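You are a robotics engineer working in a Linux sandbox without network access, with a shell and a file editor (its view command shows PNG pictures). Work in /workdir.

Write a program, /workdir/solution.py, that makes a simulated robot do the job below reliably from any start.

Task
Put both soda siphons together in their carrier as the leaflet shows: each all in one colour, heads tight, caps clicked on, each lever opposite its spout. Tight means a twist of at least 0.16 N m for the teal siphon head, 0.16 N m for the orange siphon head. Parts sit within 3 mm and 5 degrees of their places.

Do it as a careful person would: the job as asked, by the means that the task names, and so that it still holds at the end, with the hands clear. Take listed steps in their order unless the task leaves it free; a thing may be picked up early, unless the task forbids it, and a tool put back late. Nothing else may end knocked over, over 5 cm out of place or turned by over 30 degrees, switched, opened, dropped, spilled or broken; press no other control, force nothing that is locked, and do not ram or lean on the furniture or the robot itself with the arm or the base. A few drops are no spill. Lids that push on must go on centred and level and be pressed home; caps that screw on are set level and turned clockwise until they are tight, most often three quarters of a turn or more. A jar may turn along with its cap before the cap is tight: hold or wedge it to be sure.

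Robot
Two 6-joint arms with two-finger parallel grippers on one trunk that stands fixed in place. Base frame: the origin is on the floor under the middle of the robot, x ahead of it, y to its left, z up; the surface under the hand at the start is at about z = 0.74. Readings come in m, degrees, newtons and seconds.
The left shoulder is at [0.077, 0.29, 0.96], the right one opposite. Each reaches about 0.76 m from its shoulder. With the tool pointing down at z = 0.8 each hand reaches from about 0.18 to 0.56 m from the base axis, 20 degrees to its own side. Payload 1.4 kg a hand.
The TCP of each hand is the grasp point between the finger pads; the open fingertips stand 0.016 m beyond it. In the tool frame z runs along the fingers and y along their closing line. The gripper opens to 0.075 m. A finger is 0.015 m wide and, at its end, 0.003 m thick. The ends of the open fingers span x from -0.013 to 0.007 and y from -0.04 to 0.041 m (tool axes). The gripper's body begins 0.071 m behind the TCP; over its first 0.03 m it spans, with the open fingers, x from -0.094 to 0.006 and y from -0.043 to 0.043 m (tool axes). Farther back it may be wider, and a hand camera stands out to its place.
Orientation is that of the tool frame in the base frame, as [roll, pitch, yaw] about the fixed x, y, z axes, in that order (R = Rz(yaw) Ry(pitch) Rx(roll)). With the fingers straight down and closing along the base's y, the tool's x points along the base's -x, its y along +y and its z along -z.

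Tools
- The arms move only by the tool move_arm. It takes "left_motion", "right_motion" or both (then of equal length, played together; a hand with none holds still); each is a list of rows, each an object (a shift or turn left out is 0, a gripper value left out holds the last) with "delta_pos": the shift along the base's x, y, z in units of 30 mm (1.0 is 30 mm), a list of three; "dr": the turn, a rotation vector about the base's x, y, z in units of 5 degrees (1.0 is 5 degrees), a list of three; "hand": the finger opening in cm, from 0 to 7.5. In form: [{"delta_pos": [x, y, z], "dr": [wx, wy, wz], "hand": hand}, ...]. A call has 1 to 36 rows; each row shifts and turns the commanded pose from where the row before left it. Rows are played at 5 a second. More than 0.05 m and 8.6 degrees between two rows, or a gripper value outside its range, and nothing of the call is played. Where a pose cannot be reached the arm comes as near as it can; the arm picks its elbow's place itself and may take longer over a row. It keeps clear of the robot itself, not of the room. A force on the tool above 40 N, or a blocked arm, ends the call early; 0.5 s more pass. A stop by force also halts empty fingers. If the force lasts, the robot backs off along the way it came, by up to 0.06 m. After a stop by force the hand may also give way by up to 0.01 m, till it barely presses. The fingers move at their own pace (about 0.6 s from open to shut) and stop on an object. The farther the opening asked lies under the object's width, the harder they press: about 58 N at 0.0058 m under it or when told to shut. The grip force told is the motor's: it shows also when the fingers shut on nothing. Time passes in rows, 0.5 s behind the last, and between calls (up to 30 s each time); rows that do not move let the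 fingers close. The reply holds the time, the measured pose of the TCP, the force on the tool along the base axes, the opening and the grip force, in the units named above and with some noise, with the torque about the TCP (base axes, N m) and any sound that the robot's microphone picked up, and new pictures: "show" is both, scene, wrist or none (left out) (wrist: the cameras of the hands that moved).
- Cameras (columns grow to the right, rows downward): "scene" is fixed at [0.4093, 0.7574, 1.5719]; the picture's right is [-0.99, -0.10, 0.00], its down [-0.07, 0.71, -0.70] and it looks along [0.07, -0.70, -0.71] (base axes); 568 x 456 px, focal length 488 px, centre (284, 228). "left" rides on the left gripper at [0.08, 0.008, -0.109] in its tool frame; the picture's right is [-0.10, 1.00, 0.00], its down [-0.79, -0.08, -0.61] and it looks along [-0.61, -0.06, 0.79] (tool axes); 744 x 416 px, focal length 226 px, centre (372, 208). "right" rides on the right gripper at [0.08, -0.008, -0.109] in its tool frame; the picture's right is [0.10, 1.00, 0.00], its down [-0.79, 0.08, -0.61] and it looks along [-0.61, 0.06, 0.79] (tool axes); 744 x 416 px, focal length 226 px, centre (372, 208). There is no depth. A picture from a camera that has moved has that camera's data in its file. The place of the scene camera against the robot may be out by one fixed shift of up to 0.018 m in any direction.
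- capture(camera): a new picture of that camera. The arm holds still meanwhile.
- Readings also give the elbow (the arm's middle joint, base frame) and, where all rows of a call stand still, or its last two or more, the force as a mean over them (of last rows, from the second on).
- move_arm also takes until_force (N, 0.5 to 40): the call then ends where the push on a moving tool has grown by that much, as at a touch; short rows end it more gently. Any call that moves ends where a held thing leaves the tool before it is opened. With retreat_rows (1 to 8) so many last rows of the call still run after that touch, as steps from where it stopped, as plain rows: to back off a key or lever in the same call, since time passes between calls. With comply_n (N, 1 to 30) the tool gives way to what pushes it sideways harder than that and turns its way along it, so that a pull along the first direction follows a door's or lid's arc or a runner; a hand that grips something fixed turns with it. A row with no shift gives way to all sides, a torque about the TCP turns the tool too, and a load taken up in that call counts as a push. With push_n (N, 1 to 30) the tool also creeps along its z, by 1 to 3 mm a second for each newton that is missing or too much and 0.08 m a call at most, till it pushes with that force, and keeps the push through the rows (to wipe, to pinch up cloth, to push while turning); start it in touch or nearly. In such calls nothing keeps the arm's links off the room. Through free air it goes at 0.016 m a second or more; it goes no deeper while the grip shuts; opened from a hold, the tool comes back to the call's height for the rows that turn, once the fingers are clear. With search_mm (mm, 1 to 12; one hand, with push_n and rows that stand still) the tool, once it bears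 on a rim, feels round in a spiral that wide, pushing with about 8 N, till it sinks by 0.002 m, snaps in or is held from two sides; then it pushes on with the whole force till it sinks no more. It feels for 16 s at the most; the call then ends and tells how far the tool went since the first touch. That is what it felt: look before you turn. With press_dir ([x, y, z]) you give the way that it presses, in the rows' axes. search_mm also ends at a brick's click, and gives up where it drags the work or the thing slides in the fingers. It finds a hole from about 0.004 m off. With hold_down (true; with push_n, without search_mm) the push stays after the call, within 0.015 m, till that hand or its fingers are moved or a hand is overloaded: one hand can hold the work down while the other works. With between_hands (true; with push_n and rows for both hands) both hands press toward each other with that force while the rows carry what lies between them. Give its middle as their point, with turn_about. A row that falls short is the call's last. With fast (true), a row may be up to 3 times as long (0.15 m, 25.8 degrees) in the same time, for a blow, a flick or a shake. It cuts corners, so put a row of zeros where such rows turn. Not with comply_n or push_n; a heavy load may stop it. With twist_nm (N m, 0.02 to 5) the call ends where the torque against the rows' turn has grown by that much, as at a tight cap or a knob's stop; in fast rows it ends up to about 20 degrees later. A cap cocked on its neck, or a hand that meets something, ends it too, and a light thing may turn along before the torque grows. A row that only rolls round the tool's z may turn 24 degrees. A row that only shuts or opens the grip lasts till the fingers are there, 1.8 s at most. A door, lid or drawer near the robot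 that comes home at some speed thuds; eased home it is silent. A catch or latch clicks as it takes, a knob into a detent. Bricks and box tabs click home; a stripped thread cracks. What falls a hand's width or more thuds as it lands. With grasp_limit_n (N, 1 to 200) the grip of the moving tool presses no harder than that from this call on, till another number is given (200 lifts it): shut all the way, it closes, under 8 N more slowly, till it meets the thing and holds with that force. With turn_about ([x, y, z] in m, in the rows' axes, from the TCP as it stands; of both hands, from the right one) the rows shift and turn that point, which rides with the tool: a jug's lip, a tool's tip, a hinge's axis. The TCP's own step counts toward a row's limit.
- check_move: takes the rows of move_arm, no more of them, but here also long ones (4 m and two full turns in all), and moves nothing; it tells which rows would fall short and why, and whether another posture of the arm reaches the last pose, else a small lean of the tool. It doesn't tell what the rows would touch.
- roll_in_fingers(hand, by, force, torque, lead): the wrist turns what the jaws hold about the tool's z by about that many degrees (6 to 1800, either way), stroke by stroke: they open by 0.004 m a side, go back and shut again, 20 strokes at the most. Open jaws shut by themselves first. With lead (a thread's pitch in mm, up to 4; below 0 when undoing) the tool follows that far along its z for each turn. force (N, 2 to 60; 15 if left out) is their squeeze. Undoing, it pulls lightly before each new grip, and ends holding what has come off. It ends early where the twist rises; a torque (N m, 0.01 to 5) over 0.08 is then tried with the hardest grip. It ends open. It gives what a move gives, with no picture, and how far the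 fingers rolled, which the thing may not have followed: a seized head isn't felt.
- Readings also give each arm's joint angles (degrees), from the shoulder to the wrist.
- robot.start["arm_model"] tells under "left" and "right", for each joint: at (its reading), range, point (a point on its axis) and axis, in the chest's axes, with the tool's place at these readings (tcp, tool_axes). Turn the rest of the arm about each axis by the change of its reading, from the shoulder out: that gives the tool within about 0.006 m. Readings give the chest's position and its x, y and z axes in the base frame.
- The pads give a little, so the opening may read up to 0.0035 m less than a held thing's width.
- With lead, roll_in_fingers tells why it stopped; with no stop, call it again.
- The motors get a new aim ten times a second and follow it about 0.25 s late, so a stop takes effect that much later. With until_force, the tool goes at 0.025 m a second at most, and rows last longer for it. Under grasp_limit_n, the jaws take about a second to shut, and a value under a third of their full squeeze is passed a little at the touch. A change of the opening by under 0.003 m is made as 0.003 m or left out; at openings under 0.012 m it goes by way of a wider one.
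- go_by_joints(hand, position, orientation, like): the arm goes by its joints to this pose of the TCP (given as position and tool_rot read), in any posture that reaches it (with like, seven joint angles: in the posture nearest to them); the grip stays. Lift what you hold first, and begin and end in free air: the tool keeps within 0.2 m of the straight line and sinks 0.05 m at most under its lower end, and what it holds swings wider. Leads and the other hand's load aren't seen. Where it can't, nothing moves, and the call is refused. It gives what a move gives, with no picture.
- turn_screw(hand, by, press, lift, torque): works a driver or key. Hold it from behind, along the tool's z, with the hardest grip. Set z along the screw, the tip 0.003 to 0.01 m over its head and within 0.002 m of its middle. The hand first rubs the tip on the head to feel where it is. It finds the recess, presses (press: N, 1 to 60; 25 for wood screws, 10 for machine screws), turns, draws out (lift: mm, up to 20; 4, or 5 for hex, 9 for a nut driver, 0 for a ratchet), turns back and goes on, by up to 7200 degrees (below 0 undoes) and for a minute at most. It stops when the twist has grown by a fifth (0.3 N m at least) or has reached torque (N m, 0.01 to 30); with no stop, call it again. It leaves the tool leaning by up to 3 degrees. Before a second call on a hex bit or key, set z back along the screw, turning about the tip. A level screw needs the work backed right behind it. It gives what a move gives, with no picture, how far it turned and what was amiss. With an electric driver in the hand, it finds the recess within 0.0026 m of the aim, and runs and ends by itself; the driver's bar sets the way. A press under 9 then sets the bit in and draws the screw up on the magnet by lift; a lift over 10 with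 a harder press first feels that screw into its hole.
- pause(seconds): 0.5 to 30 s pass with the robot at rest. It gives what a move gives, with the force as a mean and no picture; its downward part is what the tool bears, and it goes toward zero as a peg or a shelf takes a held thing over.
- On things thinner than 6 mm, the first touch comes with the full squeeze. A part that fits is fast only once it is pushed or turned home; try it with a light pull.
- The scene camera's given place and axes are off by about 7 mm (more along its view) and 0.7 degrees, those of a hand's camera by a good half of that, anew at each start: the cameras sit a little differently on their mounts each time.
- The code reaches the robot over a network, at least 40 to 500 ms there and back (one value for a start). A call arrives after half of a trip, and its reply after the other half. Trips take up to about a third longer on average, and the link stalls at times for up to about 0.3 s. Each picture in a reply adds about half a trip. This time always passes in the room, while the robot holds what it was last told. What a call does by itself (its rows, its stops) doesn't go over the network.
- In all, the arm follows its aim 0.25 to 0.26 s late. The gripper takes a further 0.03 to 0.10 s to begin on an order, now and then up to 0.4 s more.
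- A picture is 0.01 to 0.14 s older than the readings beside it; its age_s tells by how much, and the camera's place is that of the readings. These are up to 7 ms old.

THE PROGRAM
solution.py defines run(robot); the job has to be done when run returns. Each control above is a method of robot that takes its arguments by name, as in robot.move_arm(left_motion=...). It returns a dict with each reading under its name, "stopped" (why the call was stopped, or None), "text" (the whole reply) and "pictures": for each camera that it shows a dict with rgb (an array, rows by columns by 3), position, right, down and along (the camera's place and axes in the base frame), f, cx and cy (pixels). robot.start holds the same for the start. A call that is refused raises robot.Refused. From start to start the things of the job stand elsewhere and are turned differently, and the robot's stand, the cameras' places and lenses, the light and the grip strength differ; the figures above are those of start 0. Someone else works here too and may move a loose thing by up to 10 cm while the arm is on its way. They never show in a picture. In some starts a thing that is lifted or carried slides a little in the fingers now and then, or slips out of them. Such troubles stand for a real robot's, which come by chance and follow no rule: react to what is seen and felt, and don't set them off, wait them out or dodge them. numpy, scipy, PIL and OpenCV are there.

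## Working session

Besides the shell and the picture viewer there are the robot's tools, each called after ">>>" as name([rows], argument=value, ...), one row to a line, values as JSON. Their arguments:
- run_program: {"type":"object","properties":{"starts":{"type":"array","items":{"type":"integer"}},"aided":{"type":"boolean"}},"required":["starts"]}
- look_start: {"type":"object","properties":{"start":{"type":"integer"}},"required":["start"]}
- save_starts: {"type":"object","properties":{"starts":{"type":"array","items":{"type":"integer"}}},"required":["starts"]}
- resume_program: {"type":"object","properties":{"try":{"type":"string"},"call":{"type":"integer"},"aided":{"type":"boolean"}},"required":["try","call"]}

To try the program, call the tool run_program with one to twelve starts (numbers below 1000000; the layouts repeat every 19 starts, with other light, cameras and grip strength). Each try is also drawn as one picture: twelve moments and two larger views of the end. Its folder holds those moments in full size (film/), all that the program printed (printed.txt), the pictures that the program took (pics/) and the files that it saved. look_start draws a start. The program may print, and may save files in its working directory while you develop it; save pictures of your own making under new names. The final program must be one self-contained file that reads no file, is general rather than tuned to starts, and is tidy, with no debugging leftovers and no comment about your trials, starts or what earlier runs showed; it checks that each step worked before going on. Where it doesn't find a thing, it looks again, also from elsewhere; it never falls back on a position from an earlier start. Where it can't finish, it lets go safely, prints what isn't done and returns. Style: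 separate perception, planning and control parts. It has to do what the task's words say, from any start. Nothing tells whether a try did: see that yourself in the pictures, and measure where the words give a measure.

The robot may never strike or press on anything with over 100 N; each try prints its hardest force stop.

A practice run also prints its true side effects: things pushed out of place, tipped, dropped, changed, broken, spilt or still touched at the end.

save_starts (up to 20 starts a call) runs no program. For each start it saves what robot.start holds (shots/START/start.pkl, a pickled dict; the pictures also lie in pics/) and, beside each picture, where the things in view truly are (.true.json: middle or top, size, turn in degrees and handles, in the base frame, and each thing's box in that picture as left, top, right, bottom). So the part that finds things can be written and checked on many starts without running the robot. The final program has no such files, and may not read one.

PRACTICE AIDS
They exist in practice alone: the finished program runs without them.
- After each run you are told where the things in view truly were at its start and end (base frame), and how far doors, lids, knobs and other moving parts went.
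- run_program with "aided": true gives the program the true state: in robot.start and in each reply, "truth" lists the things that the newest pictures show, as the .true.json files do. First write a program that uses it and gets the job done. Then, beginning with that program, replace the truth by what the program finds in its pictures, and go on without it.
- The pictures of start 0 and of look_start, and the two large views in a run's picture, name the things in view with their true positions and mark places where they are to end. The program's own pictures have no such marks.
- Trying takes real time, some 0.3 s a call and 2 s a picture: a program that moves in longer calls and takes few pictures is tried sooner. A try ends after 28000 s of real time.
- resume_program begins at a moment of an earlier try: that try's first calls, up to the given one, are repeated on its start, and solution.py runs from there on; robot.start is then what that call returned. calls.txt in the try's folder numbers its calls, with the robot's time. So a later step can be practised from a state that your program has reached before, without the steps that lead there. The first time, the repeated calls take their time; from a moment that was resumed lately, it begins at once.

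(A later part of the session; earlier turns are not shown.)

```bash
cd /workdir && ls && wc -l src/*.py && ls runs && cut -c1-240 runs/009_start0/log.txt | tail -150
```

```text
__pycache__
build.py
dev.json
dev.py
fitshape.py
mont.py
old
pics
refit.py
runs
shots
solution.py
src
start0
sub.py
t1.py
t10.py
t2.py
t3.py
t4.py
t5.py
t6.py
t7.py
t8.py
t9.py
v
v.py
views0.pkl
   139 src/control.py
   113 src/debug.py
   127 src/find.py
   184 src/geometry.py
   313 src/job.py
    65 src/parts.py
   273 src/plan.py
   139 src/shapes.py
   171 src/view.py
   393 src/world.py
  1917 total
002_start0
003_start17
004_start0
004_start19
005_start19
006_start19
007_start0
007_start19
008_start0
009_start0
009_start6
  32   64.8     look left cam 1.4mm 0.11deg wcarrier:155/0.8^2.0 tbottle:365/0.6 obottle:381/0.8^1.8
  34   74.5   run left 36 rows miss [-0.3  0.  -0.  -0.2  0.3  0.1] [-0.1 -2.1  0.5  0.0 -0.2 -0.0]
  35   74.5   look left cam 1.2mm 0.27deg wcarrier:237/1.0^2.5 tbottle:259/0.9 bstand:81/1.0^2.5 thead:201/0.7^3.2 ohead:104/1.0^3.8 tcap:64/0.8^3.0 bpin:122/0.8^3.3 MISSED:orange bottle
  35   74.5   watch right
  37   84.3     run right 34 rows miss [ 0.  -0.2  0.3 -0.1 -0.1  0.1] [-0.7 -0.5  0.1 -0.0 -0.1 -0.0]
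  37   84.3   watching True from [-115.21 -200.81   59.26]
  38   86.1   run left 3 rows miss [ 0.1 -0.1 -0.1  0.7  0.1 -0.2] [-1.2  2.0 -1.0  0.5  0.5  0.1]
  39   86.1   look left cam 0.9mm 0.16deg wcarrier:272/1.0^1.7 tbottle:272/0.8 bstand:81/0.9^1.9 MISSED:orange bottle
  40   86.1   look right cam 3.0mm 0.37deg wcarrier:621/0.9^3.2 obottle:58/0.8^3.5 rseal:149/1.0^3.2 rseal:72/0.8^3.7 bpin:168/0.8^3.2 MISSED:teal bottle
  40   86.1   OFFSET [-2.4  3.0 46.0  0.4  0.2 -0.0] +- [0.8 0.3 0.3 0.2 0.5 0.2]
  40   86.1   enter 
  41   88.3     pulse [ 0.    0.65 -0.18 -0.58 -0.37  0.6 ] -> [ 0.03  0.98 -0.48 -0.2  -0.31  0.69]
  42   89.3     pulse [ 0.   -0.08  0.   -0.18 -0.25  0.  ] -> [ 0.02 -0.01 -0.01 -0.22 -0.29 -0.  ]
  42   89.3     trim 2 calls [-2.6 -4.7  2.4  0.4 -0.0  0.1] -> [ 0.2 -0.1 -0.5 -0.2 -0.3 -0.1] True
  43   89.3     look left cam 0.8mm 0.21deg wcarrier:271/1.0^1.6 tbottle:367/0.6 bstand:72/1.0^1.9 tcap:27/0.9^2.1 MISSED:orange bottle
  44   89.3     look right cam 0.2mm 0.04deg wcarrier:623/0.9 tbottle:212/0.6^2.9 obottle:63/0.8 rseal:150/1.0 rseal:72/0.8 bpin:164/0.8
  44   89.3     OFFSET [ 0.8 -3.3 41.7 -4.1 -0.3 -0.0] +- [0.7 1.6 0.3 0.8 0.4 0.2]
  45   91.3     pulse [ 0.    0.    0.   -0.2   0.   -1.33] -> [ 0.    0.02 -0.04  0.02 -0.03 -1.61]
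  46   92.3     pulse [-0.16  0.    0.   -0.21  0.   -0.42] -> [-0.16  0.01 -0.03  0.   -0.01 -0.39]
  47   93.3     pulse [ 0.    0.    0.   -0.18  0.   -0.08] -> [-0.06 -0.05  0.06 -0.17  0.03 -0.07]
  48   94.3     pulse [ 0.    0.    0.    0.    0.   -0.15] -> [ 0.03  0.01 -0.01 -0.    0.01 -0.17]
  49   95.3     pulse [0.   0.   0.   0.   0.   0.12] -> [ 0.01  0.01  0.   -0.01 -0.01  0.08]
  50   96.3     pulse [0.   0.   0.   0.   0.   0.08] -> [ 0.03  0.01 -0.   -0.01 -0.03  0.02]
  51   97.3     pulse [ 0.    0.    0.    0.   -0.09  0.  ] -> [ 0.01  0.   -0.01 -0.   -0.06 -0.  ]
  52   98.3     pulse [0.   0.   0.   0.   0.   0.06] -> [ 0.02 -0.01  0.01  0.   -0.04  0.04]
  53   99.3     pulse [0.   0.   0.   0.   0.   0.05] -> [-0.06 -0.    0.    0.    0.06  0.05]
  54  100.3     pulse [ 0.   0.   0.   0.   0.  -0.1] -> [ 0.   -0.    0.    0.   -0.02 -0.19]
  55  101.3     pulse [0.   0.   0.   0.   0.   0.02] -> [ 0.01  0.01 -0.01 -0.01  0.    0.05]
  56  102.3     pulse [0.   0.   0.   0.   0.   0.01] -> [-0.03 -0.01  0.01  0.   -0.01  0.04]
  57  103.3     pulse [ 0.    0.    0.    0.    0.   -0.13] -> [-0.02  0.   -0.01  0.    0.03 -0.18]
  58  104.3     pulse [ 0.    0.    0.    0.    0.   -0.01] -> [ 0.02  0.    0.01 -0.   -0.03 -0.04]
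  59  105.3     pulse [0.   0.   0.   0.   0.   0.03] -> [ 0.03 -0.    0.   -0.   -0.01  0.07]
  60  106.3     pulse [0.   0.   0.   0.   0.   0.07] -> [-0.03 -0.01 -0.    0.   -0.    0.09]
  60  106.3     trim 16 calls [-1.6  2.9 -0.7 -3.6 -1.6 -1.3] -> [-0.3 -0.1  0.3 -1.6 -0.9 -2.4] False
  61  106.3     look left cam 0.6mm 0.09deg wcarrier:304/0.9^1.0 tbottle:334/0.6^2.7 bstand:92/1.0^1.1 tcap:30/0.9^1.3 MISSED:orange bottle
  62  106.3     look right cam 0.1mm 0.03deg wcarrier:628/0.9 obottle:61/0.8 rseal:150/0.9 rseal:72/0.8 bpin:164/0.8 MISSED:teal bottle
  62  106.3     OFFSET [-1.0  1.0 42.3 -0.3  0.9  0.0] +- [0.9 0.4 0.3 0.2 0.5 0.1]
  63  108.4     pulse [ 0.    0.08  0.   -0.36 -0.14  0.17] -> [ 0.05  0.01  0.03 -0.32 -0.14  0.05]
  64  109.4     pulse [0.   0.   0.   0.   0.   0.29] -> [-0.03 -0.   -0.01  0.03  0.03  0.22]
  64  109.4     trim 2 calls [-1.2 -1.8 -0.7  0.2 -0.9 -0.1] -> [-0.5 -0.3  0.4 -0.2 -0.8 -0.1] True
  65  109.4     look left cam 0.2mm 0.07deg wcarrier:285/0.9 tbottle:311/0.7 bstand:82/0.9 tcap:27/0.9 MISSED:orange bottle
  66  109.4     look right cam 0.1mm 0.02deg wcarrier:617/0.9 obottle:61/0.8 rseal:148/0.9 rseal:72/0.8 bpin:164/0.8 MISSED:teal bottle
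  66  109.4     OFFSET [ 0.5  0.0 42.7 -0.4  0.9  0.0] +- [0.9 0.3 0.3 0.2 0.5 0.1]
  67  111.3     pulse [0.   0.32 0.   0.   0.   0.  ] -> [-0.04  0.23  0.01 -0.01 -0.03 -0.03]
  68  112.3     pulse [0.   0.32 0.   0.   0.   0.  ] -> [ 0.07  0.09 -0.   -0.04 -0.04  0.02]
  69  113.3     pulse [0.   0.32 0.   0.   0.   0.  ] -> [ 0.07  0.32 -0.01 -0.01  0.   -0.02]
  70  114.3     pulse [0.   0.32 0.   0.   0.   0.  ] -> [ 0.01  0.39 -0.01  0.   -0.02  0.01]
  71  115.3     pulse [0.   0.09 0.   0.   0.   0.  ] -> [-0.03  0.02 -0.   -0.01  0.    0.01]
  72  116.3     pulse [0.   0.08 0.   0.   0.   0.  ] -> [-0.   -0.   -0.03  0.04  0.   -0.  ]
  73  117.3     pulse [0.   0.09 0.   0.   0.   0.  ] -> [-0.01  0.05  0.01 -0.01 -0.03 -0.03]
  73  117.3   entered True [-2.3  0.1 33.3 -0.5  1.9  0.0]
  74  117.3   look left cam 0.1mm 0.05deg wcarrier:402/0.9 tbottle:288/0.8 bstand:125/1.0 MISSED:orange bottle
  75  117.3   look right cam 0.4mm 0.03deg wcarrier:614/0.8 obottle:66/0.8 rseal:145/1.0 rseal:70/0.8 bpin:162/0.9 MISSED:teal bottle
  75  117.3   OFFSET [-1.9  0.5 33.2 -0.2  1.8  0.0] +- [0.9 0.3 0.3 0.2 0.6 0.1]
  76  121.2   run left 8 rows miss [ 0.1 -0.6 -0.7  1.1 -0.2  0. ] [ 1.2  0.2  6.6 -0.2 -0.1 -0.0]
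  77  121.2   look left cam 0.3mm 0.11deg wcarrier:568/0.9 tbottle:261/0.7 bstand:186/1.0 thead:56/0.7 tcap:40/0.9 bpin:84/0.8^1.0 MISSED:orange bottle
  78  121.2   look right cam 0.0mm 0.01deg wcarrier:614/0.8 obottle:92/0.9 rseal:145/1.0 rseal:70/0.8 bpin:162/0.8 MISSED:teal bottle
  78  121.2   OFFSET [ 0.9  0.3  6.9 -0.0  0.0  0.0] +- [0.9 0.3 0.2 0.2 0.5 0.1]
  79  123.3   fingers (0.045200000000000004,) 45.2
  80  125.5   run left 5 rows miss [ 0.   0.7 -0.4 -0.2 -0.   0. ] [ 1.7 -0.9 -3.2  0.0  0.2  0.0]
  81  125.5   look left cam 0.7mm 0.06deg wcarrier:157/1.0 tbottle:366/0.5 bstand:33/1.0 tcap:34/1.0 MISSED:orange bottle
  82  125.5   look right cam 0.0mm 0.01deg wcarrier:537/0.8 tbottle:131/0.6^10.7 obottle:94/0.8 rseal:145/1.0 rseal:70/0.8 bpin:162/0.9
  82  125.5   OFFSET [ 0.8 -2.4  3.4  5.0  1.4 -0.1] +- [2.6 4.9 0.6 2.8 1.3 0.1]
  82  125.5 insert STEP orange bottle
  82  125.5   take orange bottle left lean 52 at [0.56 0.23 0.74] q [-11.  25. 113. -13.   7.   9.]
  83  130.8     run left 14 rows miss [ 0.  -0.1 -0.  -0.2 -0.1  0.1] [ 0.7 -0.2  1.8 -0.2 -0.3  0.0]
  84  130.8     look left cam 0.7mm 0.09deg wcarrier:103/0.9 obottle:345/0.7 tcap:30/0.9 MISSED:teal bottle
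  84  130.8     trim 0 calls [-0.5 -0.4 -2.5  0.2  0.5 -0.0] -> [-0.5 -0.4 -2.5  0.2  0.5 -0.0] True
  85  133.6     run left 6 rows miss [ 0.2  0.  -0.5  0.1 -0.2 -0. ] [ 2.3  0.6  2.5 -0.2 -0.3 -0.0]
  86  133.6     look left cam 0.6mm 0.12deg wcarrier:285/0.8 obottle:448/0.8 MISSED:teal bottle
  87  135.0     pulse [ 0.    0.43  0.23  0.29 -0.11  0.1 ] -> [ 0.13  0.33  0.64  0.03 -0.09  0.2 ]
  88  136.0     pulse [ 0.    0.    0.   -0.34 -0.34  0.14] -> [ 0.02 -0.01  0.01 -0.6  -0.34  0.02]
  89  137.0     pulse [ 0.    0.    0.    0.19 -0.13  0.  ] -> [-0.02 -0.02  0.    0.29  0.04  0.  ]
  89  137.0     trim 3 calls [-2.6  0.1 -6.4  0.1  0.3 -0.0] -> [ 0.7 -0.5 -0.2  0.4 -0.4  0.0] True
  90  138.8     fingers (0, 40) 29.6
  91  141.4     run left 7 rows miss [-0.2  0.6  0.1  0.1  0.2  0. ] [-1.3 -0.7 -5.9  0.2  0.8 -0.0]
  92  141.4     look left cam 0.6mm 0.05deg wcarrier:130/0.9 obottle:230/0.6 tcap:40/1.0 MISSED:teal bottle
  92  141.4   park right
  94  150.6     run right 34 rows miss [-0.2 -0.7  0.3 -0.1  0.2  0. ] [-1.7  0.5  1.9 -0.1 -0.6 -0.0]
  95  158.7   run left 32 rows miss [-0.3 -0.3  0.3  0.5  0.  -0.4] [-3.9 -1.0 -1.0  0.6  0.2 -0.5]
  96  158.7   look left cam 1.1mm 0.24deg obottle:237/1.0 bstand:193/0.9^1.1 wtube:322/0.9^1.1 wtube:316/1.0^1.2 thead:181/0.8^1.6 ohead:92/0.9^2.1 ocap:38/1.0^1.4 bpin:88/0.8^1.6 MISSED:teal bottle
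  96  158.7   watch right
  97  167.4     run right 30 rows miss [-0.   0.1  0.4 -0.4 -0.1  0.2] [-1.2 -0.7 -2.4 -0.1  0.0  0.0]
  97  167.4   watching True from [-154.76 -172.79   57.93]
  98  169.2   run left 3 rows miss [ 0.   0.1 -0.2  0.8  0.2  0.1] [-0.7  1.4 -1.6  0.4  0.5  0.2]
  99  169.2   look left cam 0.3mm 0.13deg wcarrier:49/1.0 obottle:333/0.8 bstand:190/1.0 wtube:320/1.0 wtube:211/0.9^1.0 thead:180/0.7^1.1 ohead:99/0.9^1.2 ocap:40/1.0^1.2 bpin:92/0.8^1.2 MISSED:teal bottle
 100  169.2   look right cam 1.5mm 0.20deg wcarrier:456/0.8^2.3 tbottle:113/0.6^2.2 wtube:384/0.9^1.7 rseal:106/0.8^1.8 rseal:50/0.7^2.1 bpin:106/0.9^1.9 MISSED:orange bottle
 100  169.2   OFFSET [-2.1  1.7 45.8  0.3  0.0 -0.0] +- [0.5 0.4 0.2 0.2 0.3 0.2]
 100  169.2   enter 
 101  171.9     pulse [ 0.    0.58 -0.18 -0.6  -0.17  0.32] -> [ 0.    0.6  -0.21 -0.49 -0.19  0.37]
 102  172.9     pulse [ 0.    0.    0.   -0.16  0.    0.  ] -> [-0.03 -0.   -0.   -0.03  0.11 -0.05]
 102  172.9     trim 2 calls [-2.5 -3.6  2.4  0.3  0.1  0.1] -> [-0.6 -0.7  0.1 -0.1  0.0  0.1] True
 103  172.9     look left cam 0.4mm 0.06deg wcarrier:59/1.0 obottle:350/0.8 bstand:204/1.0 wtube:326/0.9 wtube:219/1.0 thead:179/0.7 ohead:86/0.9 ocap:41/1.0 bpin:88/0.8 MISSED:teal bottle
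 104  172.9     look right cam 0.1mm 0.00deg wcarrier:450/0.8 tbottle:116/0.6^1.8 wtube:391/0.9 rseal:106/0.8 rseal:50/0.7 bpin:106/0.9 MISSED:orange bottle
 104  172.9     OFFSET [ 1.0  0.1 42.9 -0.0 -0.4 -0.0] +- [0.5 0.4 0.2 0.2 0.3 0.2]
 105  174.9     pulse [0.   0.29 0.   0.   0.   0.  ] -> [ 0.04  0.26  0.01  0.02 -0.03 -0.01]
 106  175.9     pulse [0.   0.29 0.   0.   0.   0.  ] -> [ 0.01  0.14 -0.04 -0.03 -0.01  0.01]
 107  176.9     pulse [0.   0.29 0.   0.   0.   0.  ] -> [-0.05  0.26  0.01 -0.01  0.02  0.  ]
 108  177.9     pulse [0.   0.29 0.   0.   0.   0.  ] -> [ 0.08  0.34  0.03  0.02 -0.1  -0.02]
 108  177.9   entered True [-2.0  1.1 33.1  0.0  0.6 -0.0]
 109  177.9   look left cam 0.4mm 0.06deg wcarrier:116/1.0 obottle:333/0.9 bstand:237/0.9 wtube:320/0.9 wtube:225/0.9 thead:175/0.7 ohead:94/0.9 ocap:38/1.0 bpin:90/0.8 MISSED:teal bottle
 110  177.9   look right cam 0.1mm 0.01deg wcarrier:432/0.8 tbottle:116/0.6^1.3 wtube:391/0.9 rseal:106/0.9 rseal:50/0.7 bpin:106/0.9 MISSED:orange bottle
 110  177.9   OFFSET [-2.4  0.5 33.4  0.0  0.9 -0.0] +- [0.5 0.4 0.2 0.2 0.3 0.2]
 111  181.8   run left 8 rows miss [ 0.1 -0.3 -0.5  0.2 -0.1  0. ] [ 1.9 -0.6  6.2 -0.4 -0.4  0.0]
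 112  181.8   look left cam 0.0mm 0.11deg wcarrier:203/1.0 obottle:345/0.9 bstand:275/1.0 wtube:296/0.9 wtube:253/0.9 thead:182/0.8 ohead:87/0.9 bpin:94/0.8 MISSED:teal bottle
 113  181.8   look right cam 0.1mm 0.01deg wcarrier:451/0.7 tbottle:126/0.6 wtube:388/0.9 rseal:106/0.9 rseal:50/0.7 bpin:106/0.9 MISSED:orange bottle
 113  181.8   OFFSET [ 1.0  0.2  6.3 -0.1  0.5  0.0] +- [0.5 0.4 0.2 0.2 0.3 0.1]
 114  184.1   fingers (0.045200000000000004,) 45.2
 115  186.3   run left 5 rows miss [-0.1  0.4 -0.7 -0.2 -0.  -0. ] [ 2.1 -2.4  1.2 -0.3 -0.4 -0.1]
 116  186.3   look left cam 0.8mm 0.20deg obottle:353/0.7^1.9 bstand:141/1.0^1.3 wtube:355/0.9^1.1 wtube:235/0.9^1.1 thead:186/0.7^1.4 ohead:100/0.8^1.6 ocap:48/1.0^1.3 bpin:94/0.8^1.4 MISSED:teal bottle
 117  186.3   look right cam 0.1mm 0.00deg wcarrier:451/0.7 tbottle:117/0.8^5.4 wtube:388/0.9 rseal:104/0.9 rseal:50/0.7 bpin:106/0.9 MISSED:orange bottle
 117  186.3   OFFSET [-0.2  0.7  6.0  0.1  0.7 -0.0] +- [0.5 0.5 0.3 0.2 0.3 0.1]
 117  186.3 insert STEP red seal
 117  186.3   take red seal left lean 30 at [0.48 0.31 0.74] q [  1.  32. 120.  -4.  -2.   1.]
 118  195.5     run left 31 rows miss [-0.1 -0.2  0.3 -0.1  0.1 -0.2] [-1.2 -0.7  0.0  0.1  0.0 -0.2]
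 119  195.5     look left cam 1.5mm 0.19deg wcarrier:547/1.0^1.9 tbottle:303/0.9^10.7 obottle:91/0.5^1.9 rseal:162/0.9^1.2
 119  195.5     trim 0 calls [ 0.3  0.8 -2.7 -0.2  0.1  0.3] -> [ 0.3  0.8 -2.7 -0.2  0.1  0.3] True
 120  197.9     run left 5 rows miss [-0.2 -0.2  0.1  0.1  0.1 -0.2] [-0.4 -1.1  0.6  0.2  0.0 -0.3]
 121  197.9     look left cam 1.3mm 0.05deg wcarrier:526/1.0^1.2 tbottle:246/1.0^1.2 rseal:174/0.8^1.1 MISSED:orange bottle
 122  199.4     pulse [ 0.    0.7   0.   -0.63  0.22  0.  ] -> [ 0.05  0.89  0.04 -1.18  0.12  0.02]
 122  199.4     trim 1 calls [ 0.8  0.7 -4.8 -0.2 -0.0  0.3] -> [-0.8  0.2 -0.1 -0.3  0.2  0.1] True
 123  201.4     fingers (0, 8) 20.8
 124  202.4     fingers (np.float64(0.043),) 42.8
 124  202.4     SETBACK the fingers missed the red seal
 124  202.4 Traceback (most recent call last):
  File "solution.py", line 1931, in run
    else: _main(robot)
          ~~~~~^^^^^^^
  File "solution.py", line 1820, in run
    assembler.insert(joint)
    ~~~~~~~~~~~~~~~~^^^^^^^
  File "solution.py", line 1869, in g
    try: r = f(*a, **k)
             ~^^^^^^^^^
  File "solution.py", line 1797, in insert
    hand = self.bring(part, joint.goals, joint.depth + 0.025).hand
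           ~~~~~~~~~~^^^^^^^^^^^^^^^^^^^^^^^^^^^^^^^^^^^^^^^^
  File "solution.py", line 1714, in bring
    self.take(part, leg)
    ~~~~~~~~~^^^^^^^^^^^
  File "solution.py", line 1869, in g
    try: r = f(*a, **k)
             ~^^^^^^^^^
  File "solution.py", line 1668, in take
    self.grip(hand, part, leg.width)
    ~~~~~~~~~^^^^^^^^^^^^^^^^^^^^^^^
  File "solution.py", line 1679, in grip
    raise Setback(f'the fingers missed the {part.name}')
<run_path>.Setback: the fingers missed the red seal
```

```bash
cd /workdir && cat src/geometry.py src/shapes.py src/parts.py
```

```text
"""Puts two soda siphons together in their carrier, step by step as the leaflet shows.

Models      rigid poses, the arms' kinematics, and the shapes of the parts and the hands
Perception  one joint estimate of the things' poses and the arms' errors, fitted to every picture
Planning    grasps, places to take hold anew, viewpoints and free paths
Control     moves that allow for soft, sticking joints
The job     the leaflet's steps, each checked before the next

Lengths are in metres (outlines of shapes in millimetres) and angles in radians.
"""
import functools
import itertools
import math

import cv2
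import numpy as np
from scipy import ndimage
from scipy.linalg import block_diag
from scipy.sparse.csgraph import dijkstra
from scipy.spatial import ConvexHull
from scipy.spatial.transform import Rotation

MM, DEG = 0.001, math.pi / 180
UP = np.array([0.0, 0.0, 1.0])
TABLE = 0.74
norm = np.linalg.norm


# ======================================================================================
# Models: poses
# ======================================================================================

def unit(v):
    return np.asarray(v, float) / (norm(v, axis=-1, keepdims=True) + 1e-12)


def wrap(angle):
    return (angle + math.pi) % (2 * math.pi) - math.pi


def pose(p=(0, 0, 0), R=np.eye(3)):
    """A 4 x 4 pose, or an array of them."""
    T = np.zeros(np.broadcast_shapes(np.shape(p)[:-1], np.shape(R)[:-2]) + (4, 4))
    T[..., :3, :3], T[..., :3, 3], T[..., 3, 3] = R, p, 1
    return T


def shift(x=0.0, y=0.0, z=0.0):
    return pose(np.stack(np.broadcast_arrays(x, y, z), -1))


def turn(axis, angle):
    """The pose that turns about the 'x', 'y' or 'z' axis."""
    i, j = {'x': (1, 2), 'y': (2, 0), 'z': (0, 1)}[axis]
    T = np.tile(np.eye(4), np.shape(angle) + (1, 1))
    T[..., i, i] = T[..., j, j] = np.cos(angle)
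    T[..., j, i], T[..., i, j] = np.sin(angle), -np.sin(angle)
    return T


def inverse(T):
    R = np.swapaxes(T[..., :3, :3], -1, -2)
    return pose(-(R @ T[..., :3, 3:])[..., 0], R)


def carry(T, points):
    """One point or a list of points, moved by one pose or by each of an array of poses."""
    points = np.asarray(points, float)
    return points @ np.swapaxes(T[..., :3, :3], -1, -2) + (T[..., None, :3, 3] if points.ndim > 1 else T[..., :3, 3])


def displacement(twist):
    return pose(twist[:3], Rotation.from_rotvec(twist[3:]).as_matrix())


def rotation_vector(T):
    return Rotation.from_matrix(T[..., :3, :3]).as_rotvec()


def adjoint(T):
    """Takes a twist (shift, turn) from the frame T to the frame that T is given in."""
    A = np.zeros((6, 6))
    A[:3, :3] = A[3:, 3:] = T[:3, :3]
    A[:3, 3:] = np.cross(T[:3, 3], T[:3, :3].T).T
    return A


def about(point, T):
    """The motion T, made about a point instead of the origin."""
    return pose(point) @ T @ pose(-np.asarray(point))


def along(a, b):
    """A pose at a whose z axis points to b."""
    z = unit(np.subtract(b, a))
    x = unit(np.cross([0, 1, 0] if abs(z[1]) < 0.9 else [1, 0, 0], z))
    return pose(a, np.column_stack([x, np.cross(z, x), z]))


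def between(A, B, fractions):
    """Poses on the straight way from A to B."""
    t = np.asarray(fractions, float)[:, None]
    R = Rotation.from_rotvec(t * rotation_vector(B @ inverse(A))).as_matrix() @ A[:3, :3]
    return pose(A[:3, 3] * (1 - t) + B[:3, 3] * t, R)


def mismatch(A, B):
    """The shift and the turn that take the pose A to B."""
    return np.concatenate([B[..., :3, 3] - A[..., :3, 3], rotation_vector(B @ inverse(A))], -1)


def heading(v):
    return math.atan2(v[1], v[0])


def angle_between(a, b):
    return math.acos(np.clip(unit(a) @ unit(b), -1, 1))


# ======================================================================================
# Models: kinematics of one arm, in the frame of its foot
# ======================================================================================

FEET = {'left': (0.06, 0.3, 0.96), 'right': (0.06, -0.3, 0.96)}
SHOULDER, UPPER_ARM, FOREARM, WRIST = 0.02, 0.264, (0.245, 0.06), 0.074
WRIST_TO_TOOL = turn('y', math.pi) @ shift(0.044, 0, 0.1663)
JOINT_LOW = np.array([-140, -88, 28, -88, -88, -118]) * DEG
JOINT_HIGH = np.array([140, 118, 175, 88, 88, 118]) * DEG


def tool_pose(point, bearing, tilt, roll=0.0):
    """The fingers lean by `tilt` from straight down toward `bearing` and are rolled about themselves."""
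    return pose(point) @ turn('z', bearing) @ turn('y', math.pi - np.asarray(tilt)) @ turn('z', roll)


def joint_frames(q):
    """The frames of the six joints and, last, of the tool."""
    q = np.moveaxis(q, -1, 0)
    steps = [turn('z', q[0]), shift(x=SHOULDER) @ turn('y', q[1]), shift(z=UPPER_ARM) @ turn('y', q[2] - math.pi / 2),
             shift(FOREARM[0], 0, FOREARM[1]) @ turn('y', q[3] - math.pi / 2), shift(z=-WRIST) @ turn('x', q[4]),
             turn('z', q[5]), WRIST_TO_TOOL]
    return np.stack(list(itertools.accumulate(steps, np.matmul)), -3)


def forward(q):
    return joint_frames(q)[..., 6, :, :]


def joint_axes(frames):
    return frames[range(6), :3, [2, 1, 1, 1, 0, 2]]


def joint_twists(frames, point):
    """How a point on the tool shifts and turns for each joint's turn, as columns."""
    axes = joint_axes(frames)
    return np.hstack([np.cross(axes, point - frames[:6, :3, 3]), axes]).T


def joints_for(T):
    """The joint angles that put the tool at T, or NaN where it is out of reach."""
    W = T @ inverse(WRIST_TO_TOOL)
    x, y, z = np.moveaxis(W[..., :3, 3], -1, 0)
    yaw = np.arctan2(y, x)
    c, s = np.cos(yaw)[..., None], np.sin(yaw)[..., None]
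    ahead, aside = c * W[..., 0, :3] + s * W[..., 1, :3], c * W[..., 1, :3] - s * W[..., 0, :3]
    pitch = np.arctan2(ahead[..., 2], W[..., 2, 2])
    r, h = np.hypot(x, y) - SHOULDER + WRIST * np.sin(pitch), z + WRIST * np.cos(pitch)
    fore = math.hypot(*FOREARM)
    cosine = (r * r + h * h - UPPER_ARM ** 2 - fore ** 2) / (2 * UPPER_ARM * fore)
    bend = np.arccos(np.where(abs(cosine) <= 1, cosine, np.nan))
    shoulder = np.arctan2(r, h) - np.arctan2(fore * np.sin(bend), UPPER_ARM + fore * cosine)
    elbow = bend + math.pi / 2 - math.atan2(*FOREARM)
    return np.stack([yaw, shoulder, elbow, wrap(pitch + math.pi - shoulder - elbow),
                     -np.arcsin(aside[..., 2].clip(-1, 1)), np.arctan2(aside[..., 0], aside[..., 1])], -1)


def weight_torques(q):
    """About what the arm's own weight puts on each joint, in N m."""
    frames = joint_frames(q)
    at = frames[:, :3, 3]
    middles = np.array([at[0], (at[1] + at[2]) / 2, (at[2] + at[3]) / 2, (at[3] + at[4]) / 2, at[4],
                        carry(frames[6], (-0.039, 0, -0.086))])
    weights = np.outer([0, 1.3, 1.0, 0.45, 0.35, 0.6], -9.81 * UP)
    return np.array([axis @ np.cross(middles[j:] - at[j], weights[j:]).sum(0) for j, axis in enumerate(joint_axes(frames))])
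# ======================================================================================
# Models: shapes
# ======================================================================================
# A solid has edges (both ends, and the normals of the two faces that meet there), points
# on its skin, convex pieces that make up its silhouette, and a signed distance.

class Lathe:
    """A solid of revolution; the profile runs anticlockwise through (radius, height) in mm."""
    CELL = 0.4 * MM

    def __init__(self, colour, profile, place=np.eye(4), sides=48):
        self.colour, self.back = colour, inverse(place)
        starts = np.array(profile, float) * MM
        ends = np.roll(starts, -1, 0)
        normals = unit((ends - starts)[:, ::-1] * [1, -1])
        step = 2 * math.pi / sides
        round_ = np.arange(sides) * step

        def spin(v, angles):
            return np.column_stack([v[0] * np.cos(angles), v[0] * np.sin(angles), np.full(len(angles), v[1])])

        edges, skin, self.pieces = [], [], []
        for a, b, normal, before in zip(starts, ends, normals, np.roll(normals, 1, 0)):
            if max(a[0], b[0]) == 0:
                continue
            cuts = np.linspace(a, b, 2 + int(norm(b - a) / 0.012))
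            edges += [[spin(s, round_), spin(e, round_), spin(normal, round_ - step / 2), spin(normal, round_ + step / 2)]
                      for s, e in zip(cuts, cuts[1:])]
            if a[0] > 0:
                edges.append([spin(a, round_), spin(a, round_ + step), spin(before, round_ + step / 2), spin(normal, round_ + step / 2)])
            skin += [spin(s, np.linspace(0, 2 * math.pi, max(2, int(s[0] * 1300)))[1:])
                     for s in np.linspace(a, b, 2 + int(norm(b - a) / 0.006))[:-1]]
            if b[1] > a[1]:
                self.pieces.append(carry(place, np.vstack([spin(a, round_[::2]), spin(b, round_[::2])])))
        edges = np.concatenate(edges, 1)
        self.edges = np.concatenate([carry(place, edges[:2]), edges[2:] @ place[:3, :3].T])
        self.skin = carry(place, np.vstack(skin))
        self.low = starts[:, 1].min() - 0.03
        self.table = self.tabulate(starts, ends)

    def tabulate(self, starts, ends):
        r, z = np.meshgrid(np.arange(1e-7, starts[:, 0].max() + 0.03, self.CELL),
                           np.arange(self.low + 1e-7, starts[:, 1].max() + 0.03, self.CELL), indexing='ij')
        grid = np.stack([r, z], -1)
        gap, inside = np.full(r.shape, 9.0), np.zeros(r.shape, bool)
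        for a, b in zip(starts, ends):
            if max(a[0], b[0]) > 0:
                t = np.clip((grid - a) @ (b - a) / ((b - a) @ (b - a)), 0, 1)
                gap = np.minimum(gap, norm(grid - a - t[..., None] * (b - a), axis=-1))
                if a[1] != b[1]:
                    inside ^= ((a[1] > z) != (b[1] > z)) & (r < a[0] + (z - a[1]) * (b[0] - a[0]) / (b[1] - a[1]))
        return np.where(inside, -gap, gap)

    def distance(self, points):
        X = carry(self.back, points)
        i, j = np.hypot(X[..., 0], X[..., 1]) / self.CELL, (X[..., 2] - self.low) / self.CELL
        row, column = np.minimum(i, self.table.shape[0] - 1), np.clip(j, 0, self.table.shape[1] - 1)
        return self.table[(row + 0.5).astype(int), (column + 0.5).astype(int)] + 0.8 * self.CELL * np.hypot(i - row, j - column)


class Hull:
    """A convex solid, given by its corners in mm."""

    def __init__(self, colour, corners, place=np.eye(4)):
        corners = carry(place, np.array(corners, float) * MM)
        hull = ConvexHull(corners)
        self.colour, self.pieces = colour, [corners]
        self.planes = np.unique(hull.equations.round(6), axis=0)
        edges, skin = [], []
        for i, (face, neighbours) in enumerate(zip(hull.simplices, hull.neighbors)):
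            n = 1 + int(norm(corners[face] - corners[np.roll(face, 1)], axis=1).max() / 0.005)
            skin += [corners[face].T @ [u, v, n - u - v] / n for u in range(n + 1) for v in range(n + 1 - u)]
            for k, j in enumerate(neighbours):
                n1, n2 = hull.equations[[i, j], :3]
                if j > i and n1 @ n2 < 0.99999:
                    a, b = corners[np.delete(face, k)]
                    cuts = np.linspace(a, b, 2 + int(norm(b - a) / 0.012))
                    edges += [[s, e, n1, n2] for s, e in zip(cuts, cuts[1:])]
        self.edges = np.array(edges).transpose(1, 0, 2)
        self.skin = np.vstack([corners, thin_out(np.array(skin), 0.004)])

    def distance(self, points):
        return (points @ self.planes[:, :3].T + self.planes[:, 3]).max(-1)


def thin_out(points, cell):
    return points[np.unique((points / cell).round(), axis=0, return_index=True)[1]]


def box(colour, xs, ys, zs, place=np.eye(4)):
    return Hull(colour, list(itertools.product(xs, ys, zs)), place)


def rod(colour, a, b, radius):
    length = norm(np.subtract(b, a))
    return Lathe(colour, [(0, 0), (radius, 0), (radius, length), (0, length)], along(np.multiply(a, MM), np.multiply(b, MM)), 16)


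class Shape:
    """Solids, less hollows that are open at the top."""

    def __init__(self, solids, hollows=()):
        self.solids, self.hollows = solids, hollows
        edges = []
        for solid in solids:
            middles = solid.edges[:2].mean(0)
            buried = [other.distance(middles) < 0.2 * MM for other in solids if other is not solid]
            edges.append(solid.edges[:, ~np.any(buried, 0)] if buried else solid.edges)
        for hollow in hollows:
            rim = hollow.edges[:, (hollow.edges[2, :, 2] > 0.99) ^ (hollow.edges[3, :, 2] > 0.99)]
            rim[2:, :, :2] *= -1
            edges.append(rim)
        self.edges = np.concatenate(edges, 1)
        self.colours = np.array([solid.colour for solid, own in zip([*solids, *hollows], edges) for _ in own[0]])
        skin = np.vstack([solid.skin for solid in solids])
        self.skin = skin[self.distance(skin) > -MM]
        self.middle = (self.skin.min(0) + self.skin.max(0)) / 2
        self.radius = norm(self.skin - self.middle, axis=1).max() + MM

    def distance(self, points):
        gap = np.min([solid.distance(points) for solid in self.solids], 0)
        for hollow in self.hollows:
            gap = np.maximum(gap, -hollow.distance(np.minimum(points, [9, 9, hollow.skin[:, 2].max() - 0.01])))
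        return gap

    def hides(self, points, eye, margin=0.0):
        """Which of the points the shape hides from the eye, all in its own frame."""
        length, rays = norm(eye - points, axis=1), unit(eye - points)
        nearest = ((self.middle - points) * rays).sum(1)
        chord = np.sqrt(np.maximum((self.radius + margin) ** 2 - norm(self.middle - points, axis=1) ** 2 + nearest ** 2, 0))
        t, end = np.maximum(nearest - chord, 0), np.minimum(nearest + chord, length)
        hidden = np.zeros(len(points), bool)
        todo = np.nonzero(t < end)[0]
        while len(todo):
            gap = self.distance(points[todo] + rays[todo] * t[todo, None]) - np.minimum(margin, 0.2 * t[todo])
            hidden[todo[gap < 0]] = True
            t[todo] += np.maximum(gap, 2 * MM)
            todo = todo[(gap >= 0) & (t[todo] < end[todo])]
        return hidden
# ======================================================================================
# Models: the parts and the robot
# ======================================================================================

POCKET_Y, POCKET_FLOOR, STAND_HOLE, STAND_FLOOR = 0.062, 0.006, 0.032, 0.008
PROFILES = {
    'bottle': [(0, 0), (35.2, 0), (37.9, 3), (37.9, 78), (37, 87), (34, 95), (28.5, 102), (20.7, 108), (15.8, 114), (15.8, 138),
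               (14.7, 139), (14.7, 153.6), (14, 155), (9.2, 155), (9.2, 10), (0, 10)],
    'seal': [(4.7, 0), (9, 0), (9, 7), (13.5, 7), (13.5, 15), (4.7, 15)],
    'tube': [(0, 0), (4, 0), (4, 130), (9, 130), (9, 142), (0, 142)],
    'head': [(15.4, 0), (20.7, 0), (20.7, 29.5), (16.5, 40), (16.5, 50), (12, 50), (12, 56), (6.5, 56), (6.5, 37), (15.4, 37)],
    'pin': [(0, 0), (5.8, 0), (5.8, 22.5), (7.8, 22.5), (7.8, 31), (7, 32), (0, 32)],
    'cap': [(12.5, 0), (16.8, 0), (16.8, 22), (11.8, 27.1), (0, 27.1), (0, 20), (12.5, 20)],
}
SPOUT = [(17, 0, 33), (30, 0, 33), (42.6, 0, 27), (48.6, 0, 15.5)]
LEVER = [(-13, 20.2), (-30.6, 21.4), (-45.9, 13)]
LEAFLET = (420, 297, 27)
# How a part can rest on the table, the usual way first: its lean from upright, and the turns about its own axis that go with it.
RESTS = {'carrier': [(0, None)], 'stand': [(0, None)], 'bottle': [(0, None), (90, [0])], 'seal': [(0, None), (180, None), (90, [0])],
         'tube': [(87.8, [0])], 'head': [(90, [75, -75]), (0, None)], 'pin': [(0, None), (180, None), (85, [0])],
         'cap': [(0, None), (180, None), (90, [105, -105])]}
ROUND = ('bottle', 'seal', 'tube', 'pin')


def part_shape(kind, colour):
    """A part stands on z = 0; a head's spout points along x, and a cap's lever the other way."""
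    if kind == 'carrier':
        pockets = [Lathe(colour, [(0, 6), (39.4, 6), (39.4, 45), (0, 45)], shift(y=y)) for y in (POCKET_Y, -POCKET_Y)]
        return Shape([box(colour, (-55, 55), (-122, 122), (0, 45))], pockets)
    if kind == 'stand':
        return Shape([box(colour, (-55, 55), (-35, 35), (0, 8)), box(colour, (-55, 55), (-20, 20), (8, 58))])
    if kind == 'leaflet':
        w, h, lean = LEAFLET
        return Shape([box(colour, (0, 4), (-w / 2, w / 2), (0, h), turn('y', lean * DEG))])
    solids = [Lathe(colour, PROFILES[kind])]
    if kind == 'head':
        solids += [rod('steel', a, b, 3.5) for a, b in zip(SPOUT, SPOUT[1:])]
    if kind == 'cap':
        solids += [Hull('steel', [(x, y, z + t) for x, z in ends for y in (-5, 5) for t in (0, 3)]) for ends in zip(LEVER, LEVER[1:])]
    return Shape(solids)


def resting(shape, lean, spin=0.0):
    """The pose of a shape that rests on the table, with the middle of its axis over the origin."""
    T = turn('y', lean * DEG) @ turn('z', spin * DEG) @ shift(z=-shape.middle[2])
    return shift(z=TABLE - carry(T, shape.solids[0].skin)[:, 2].min()) @ T


# Cuts through a finger: z, the far edge's x, and the thickness at the near and the far edge.
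FINGER = [(16, -4.4, 2.2, 2.2), (12, -9.7, 3, 3), (-11, -27, 7.05, 4), (-27, -40, 13.7, 7), (-40, -57, 19, 12), (-51, -82, 23.5, 18)]
FINGER_NEAR = 6.2


def finger_shape(sign):
    cuts = [[(x, sign * y, z) for x, thick in ((FINGER_NEAR, near), (far_x, far)) for y in (0, thick)] for z, far_x, near, far in FINGER]
    return Shape([Hull('black', a + b) for a, b in zip(cuts, cuts[1:])] + [box('black', (-88, 6), (0, sign * 23.5), (-68, -51))])


FINGERS = {sign: finger_shape(sign) for sign in (1, -1)}
PALM = Shape([box('black', (-94, 6), (-46, 46), (-101, -62)), rod('black', (-44, 0, -200), (-44, 0, -101), 32)])
CAMERA_BODY = Shape([box('black', (66, 100), (-22, 22), (-130, -97)), rod('black', (-20, 0, -135), (80, 0, -125), 9)])
# The arm's links as rods: the joint that carries one, its ends and its radius.
RODS = [(1, (0, 0, 20), (0, 0, 300), 48), (2, (-25, 0, 58), (245, 0, 60), 40), (3, (0, 0, -100), (0, 0, 30), 40),
        (3, (0, 0, -74), (85, 0, -74), 34)]
LINKS = [(joint, Shape([rod('black', a, b, radius)])) for joint, a, b, radius in RODS]
```

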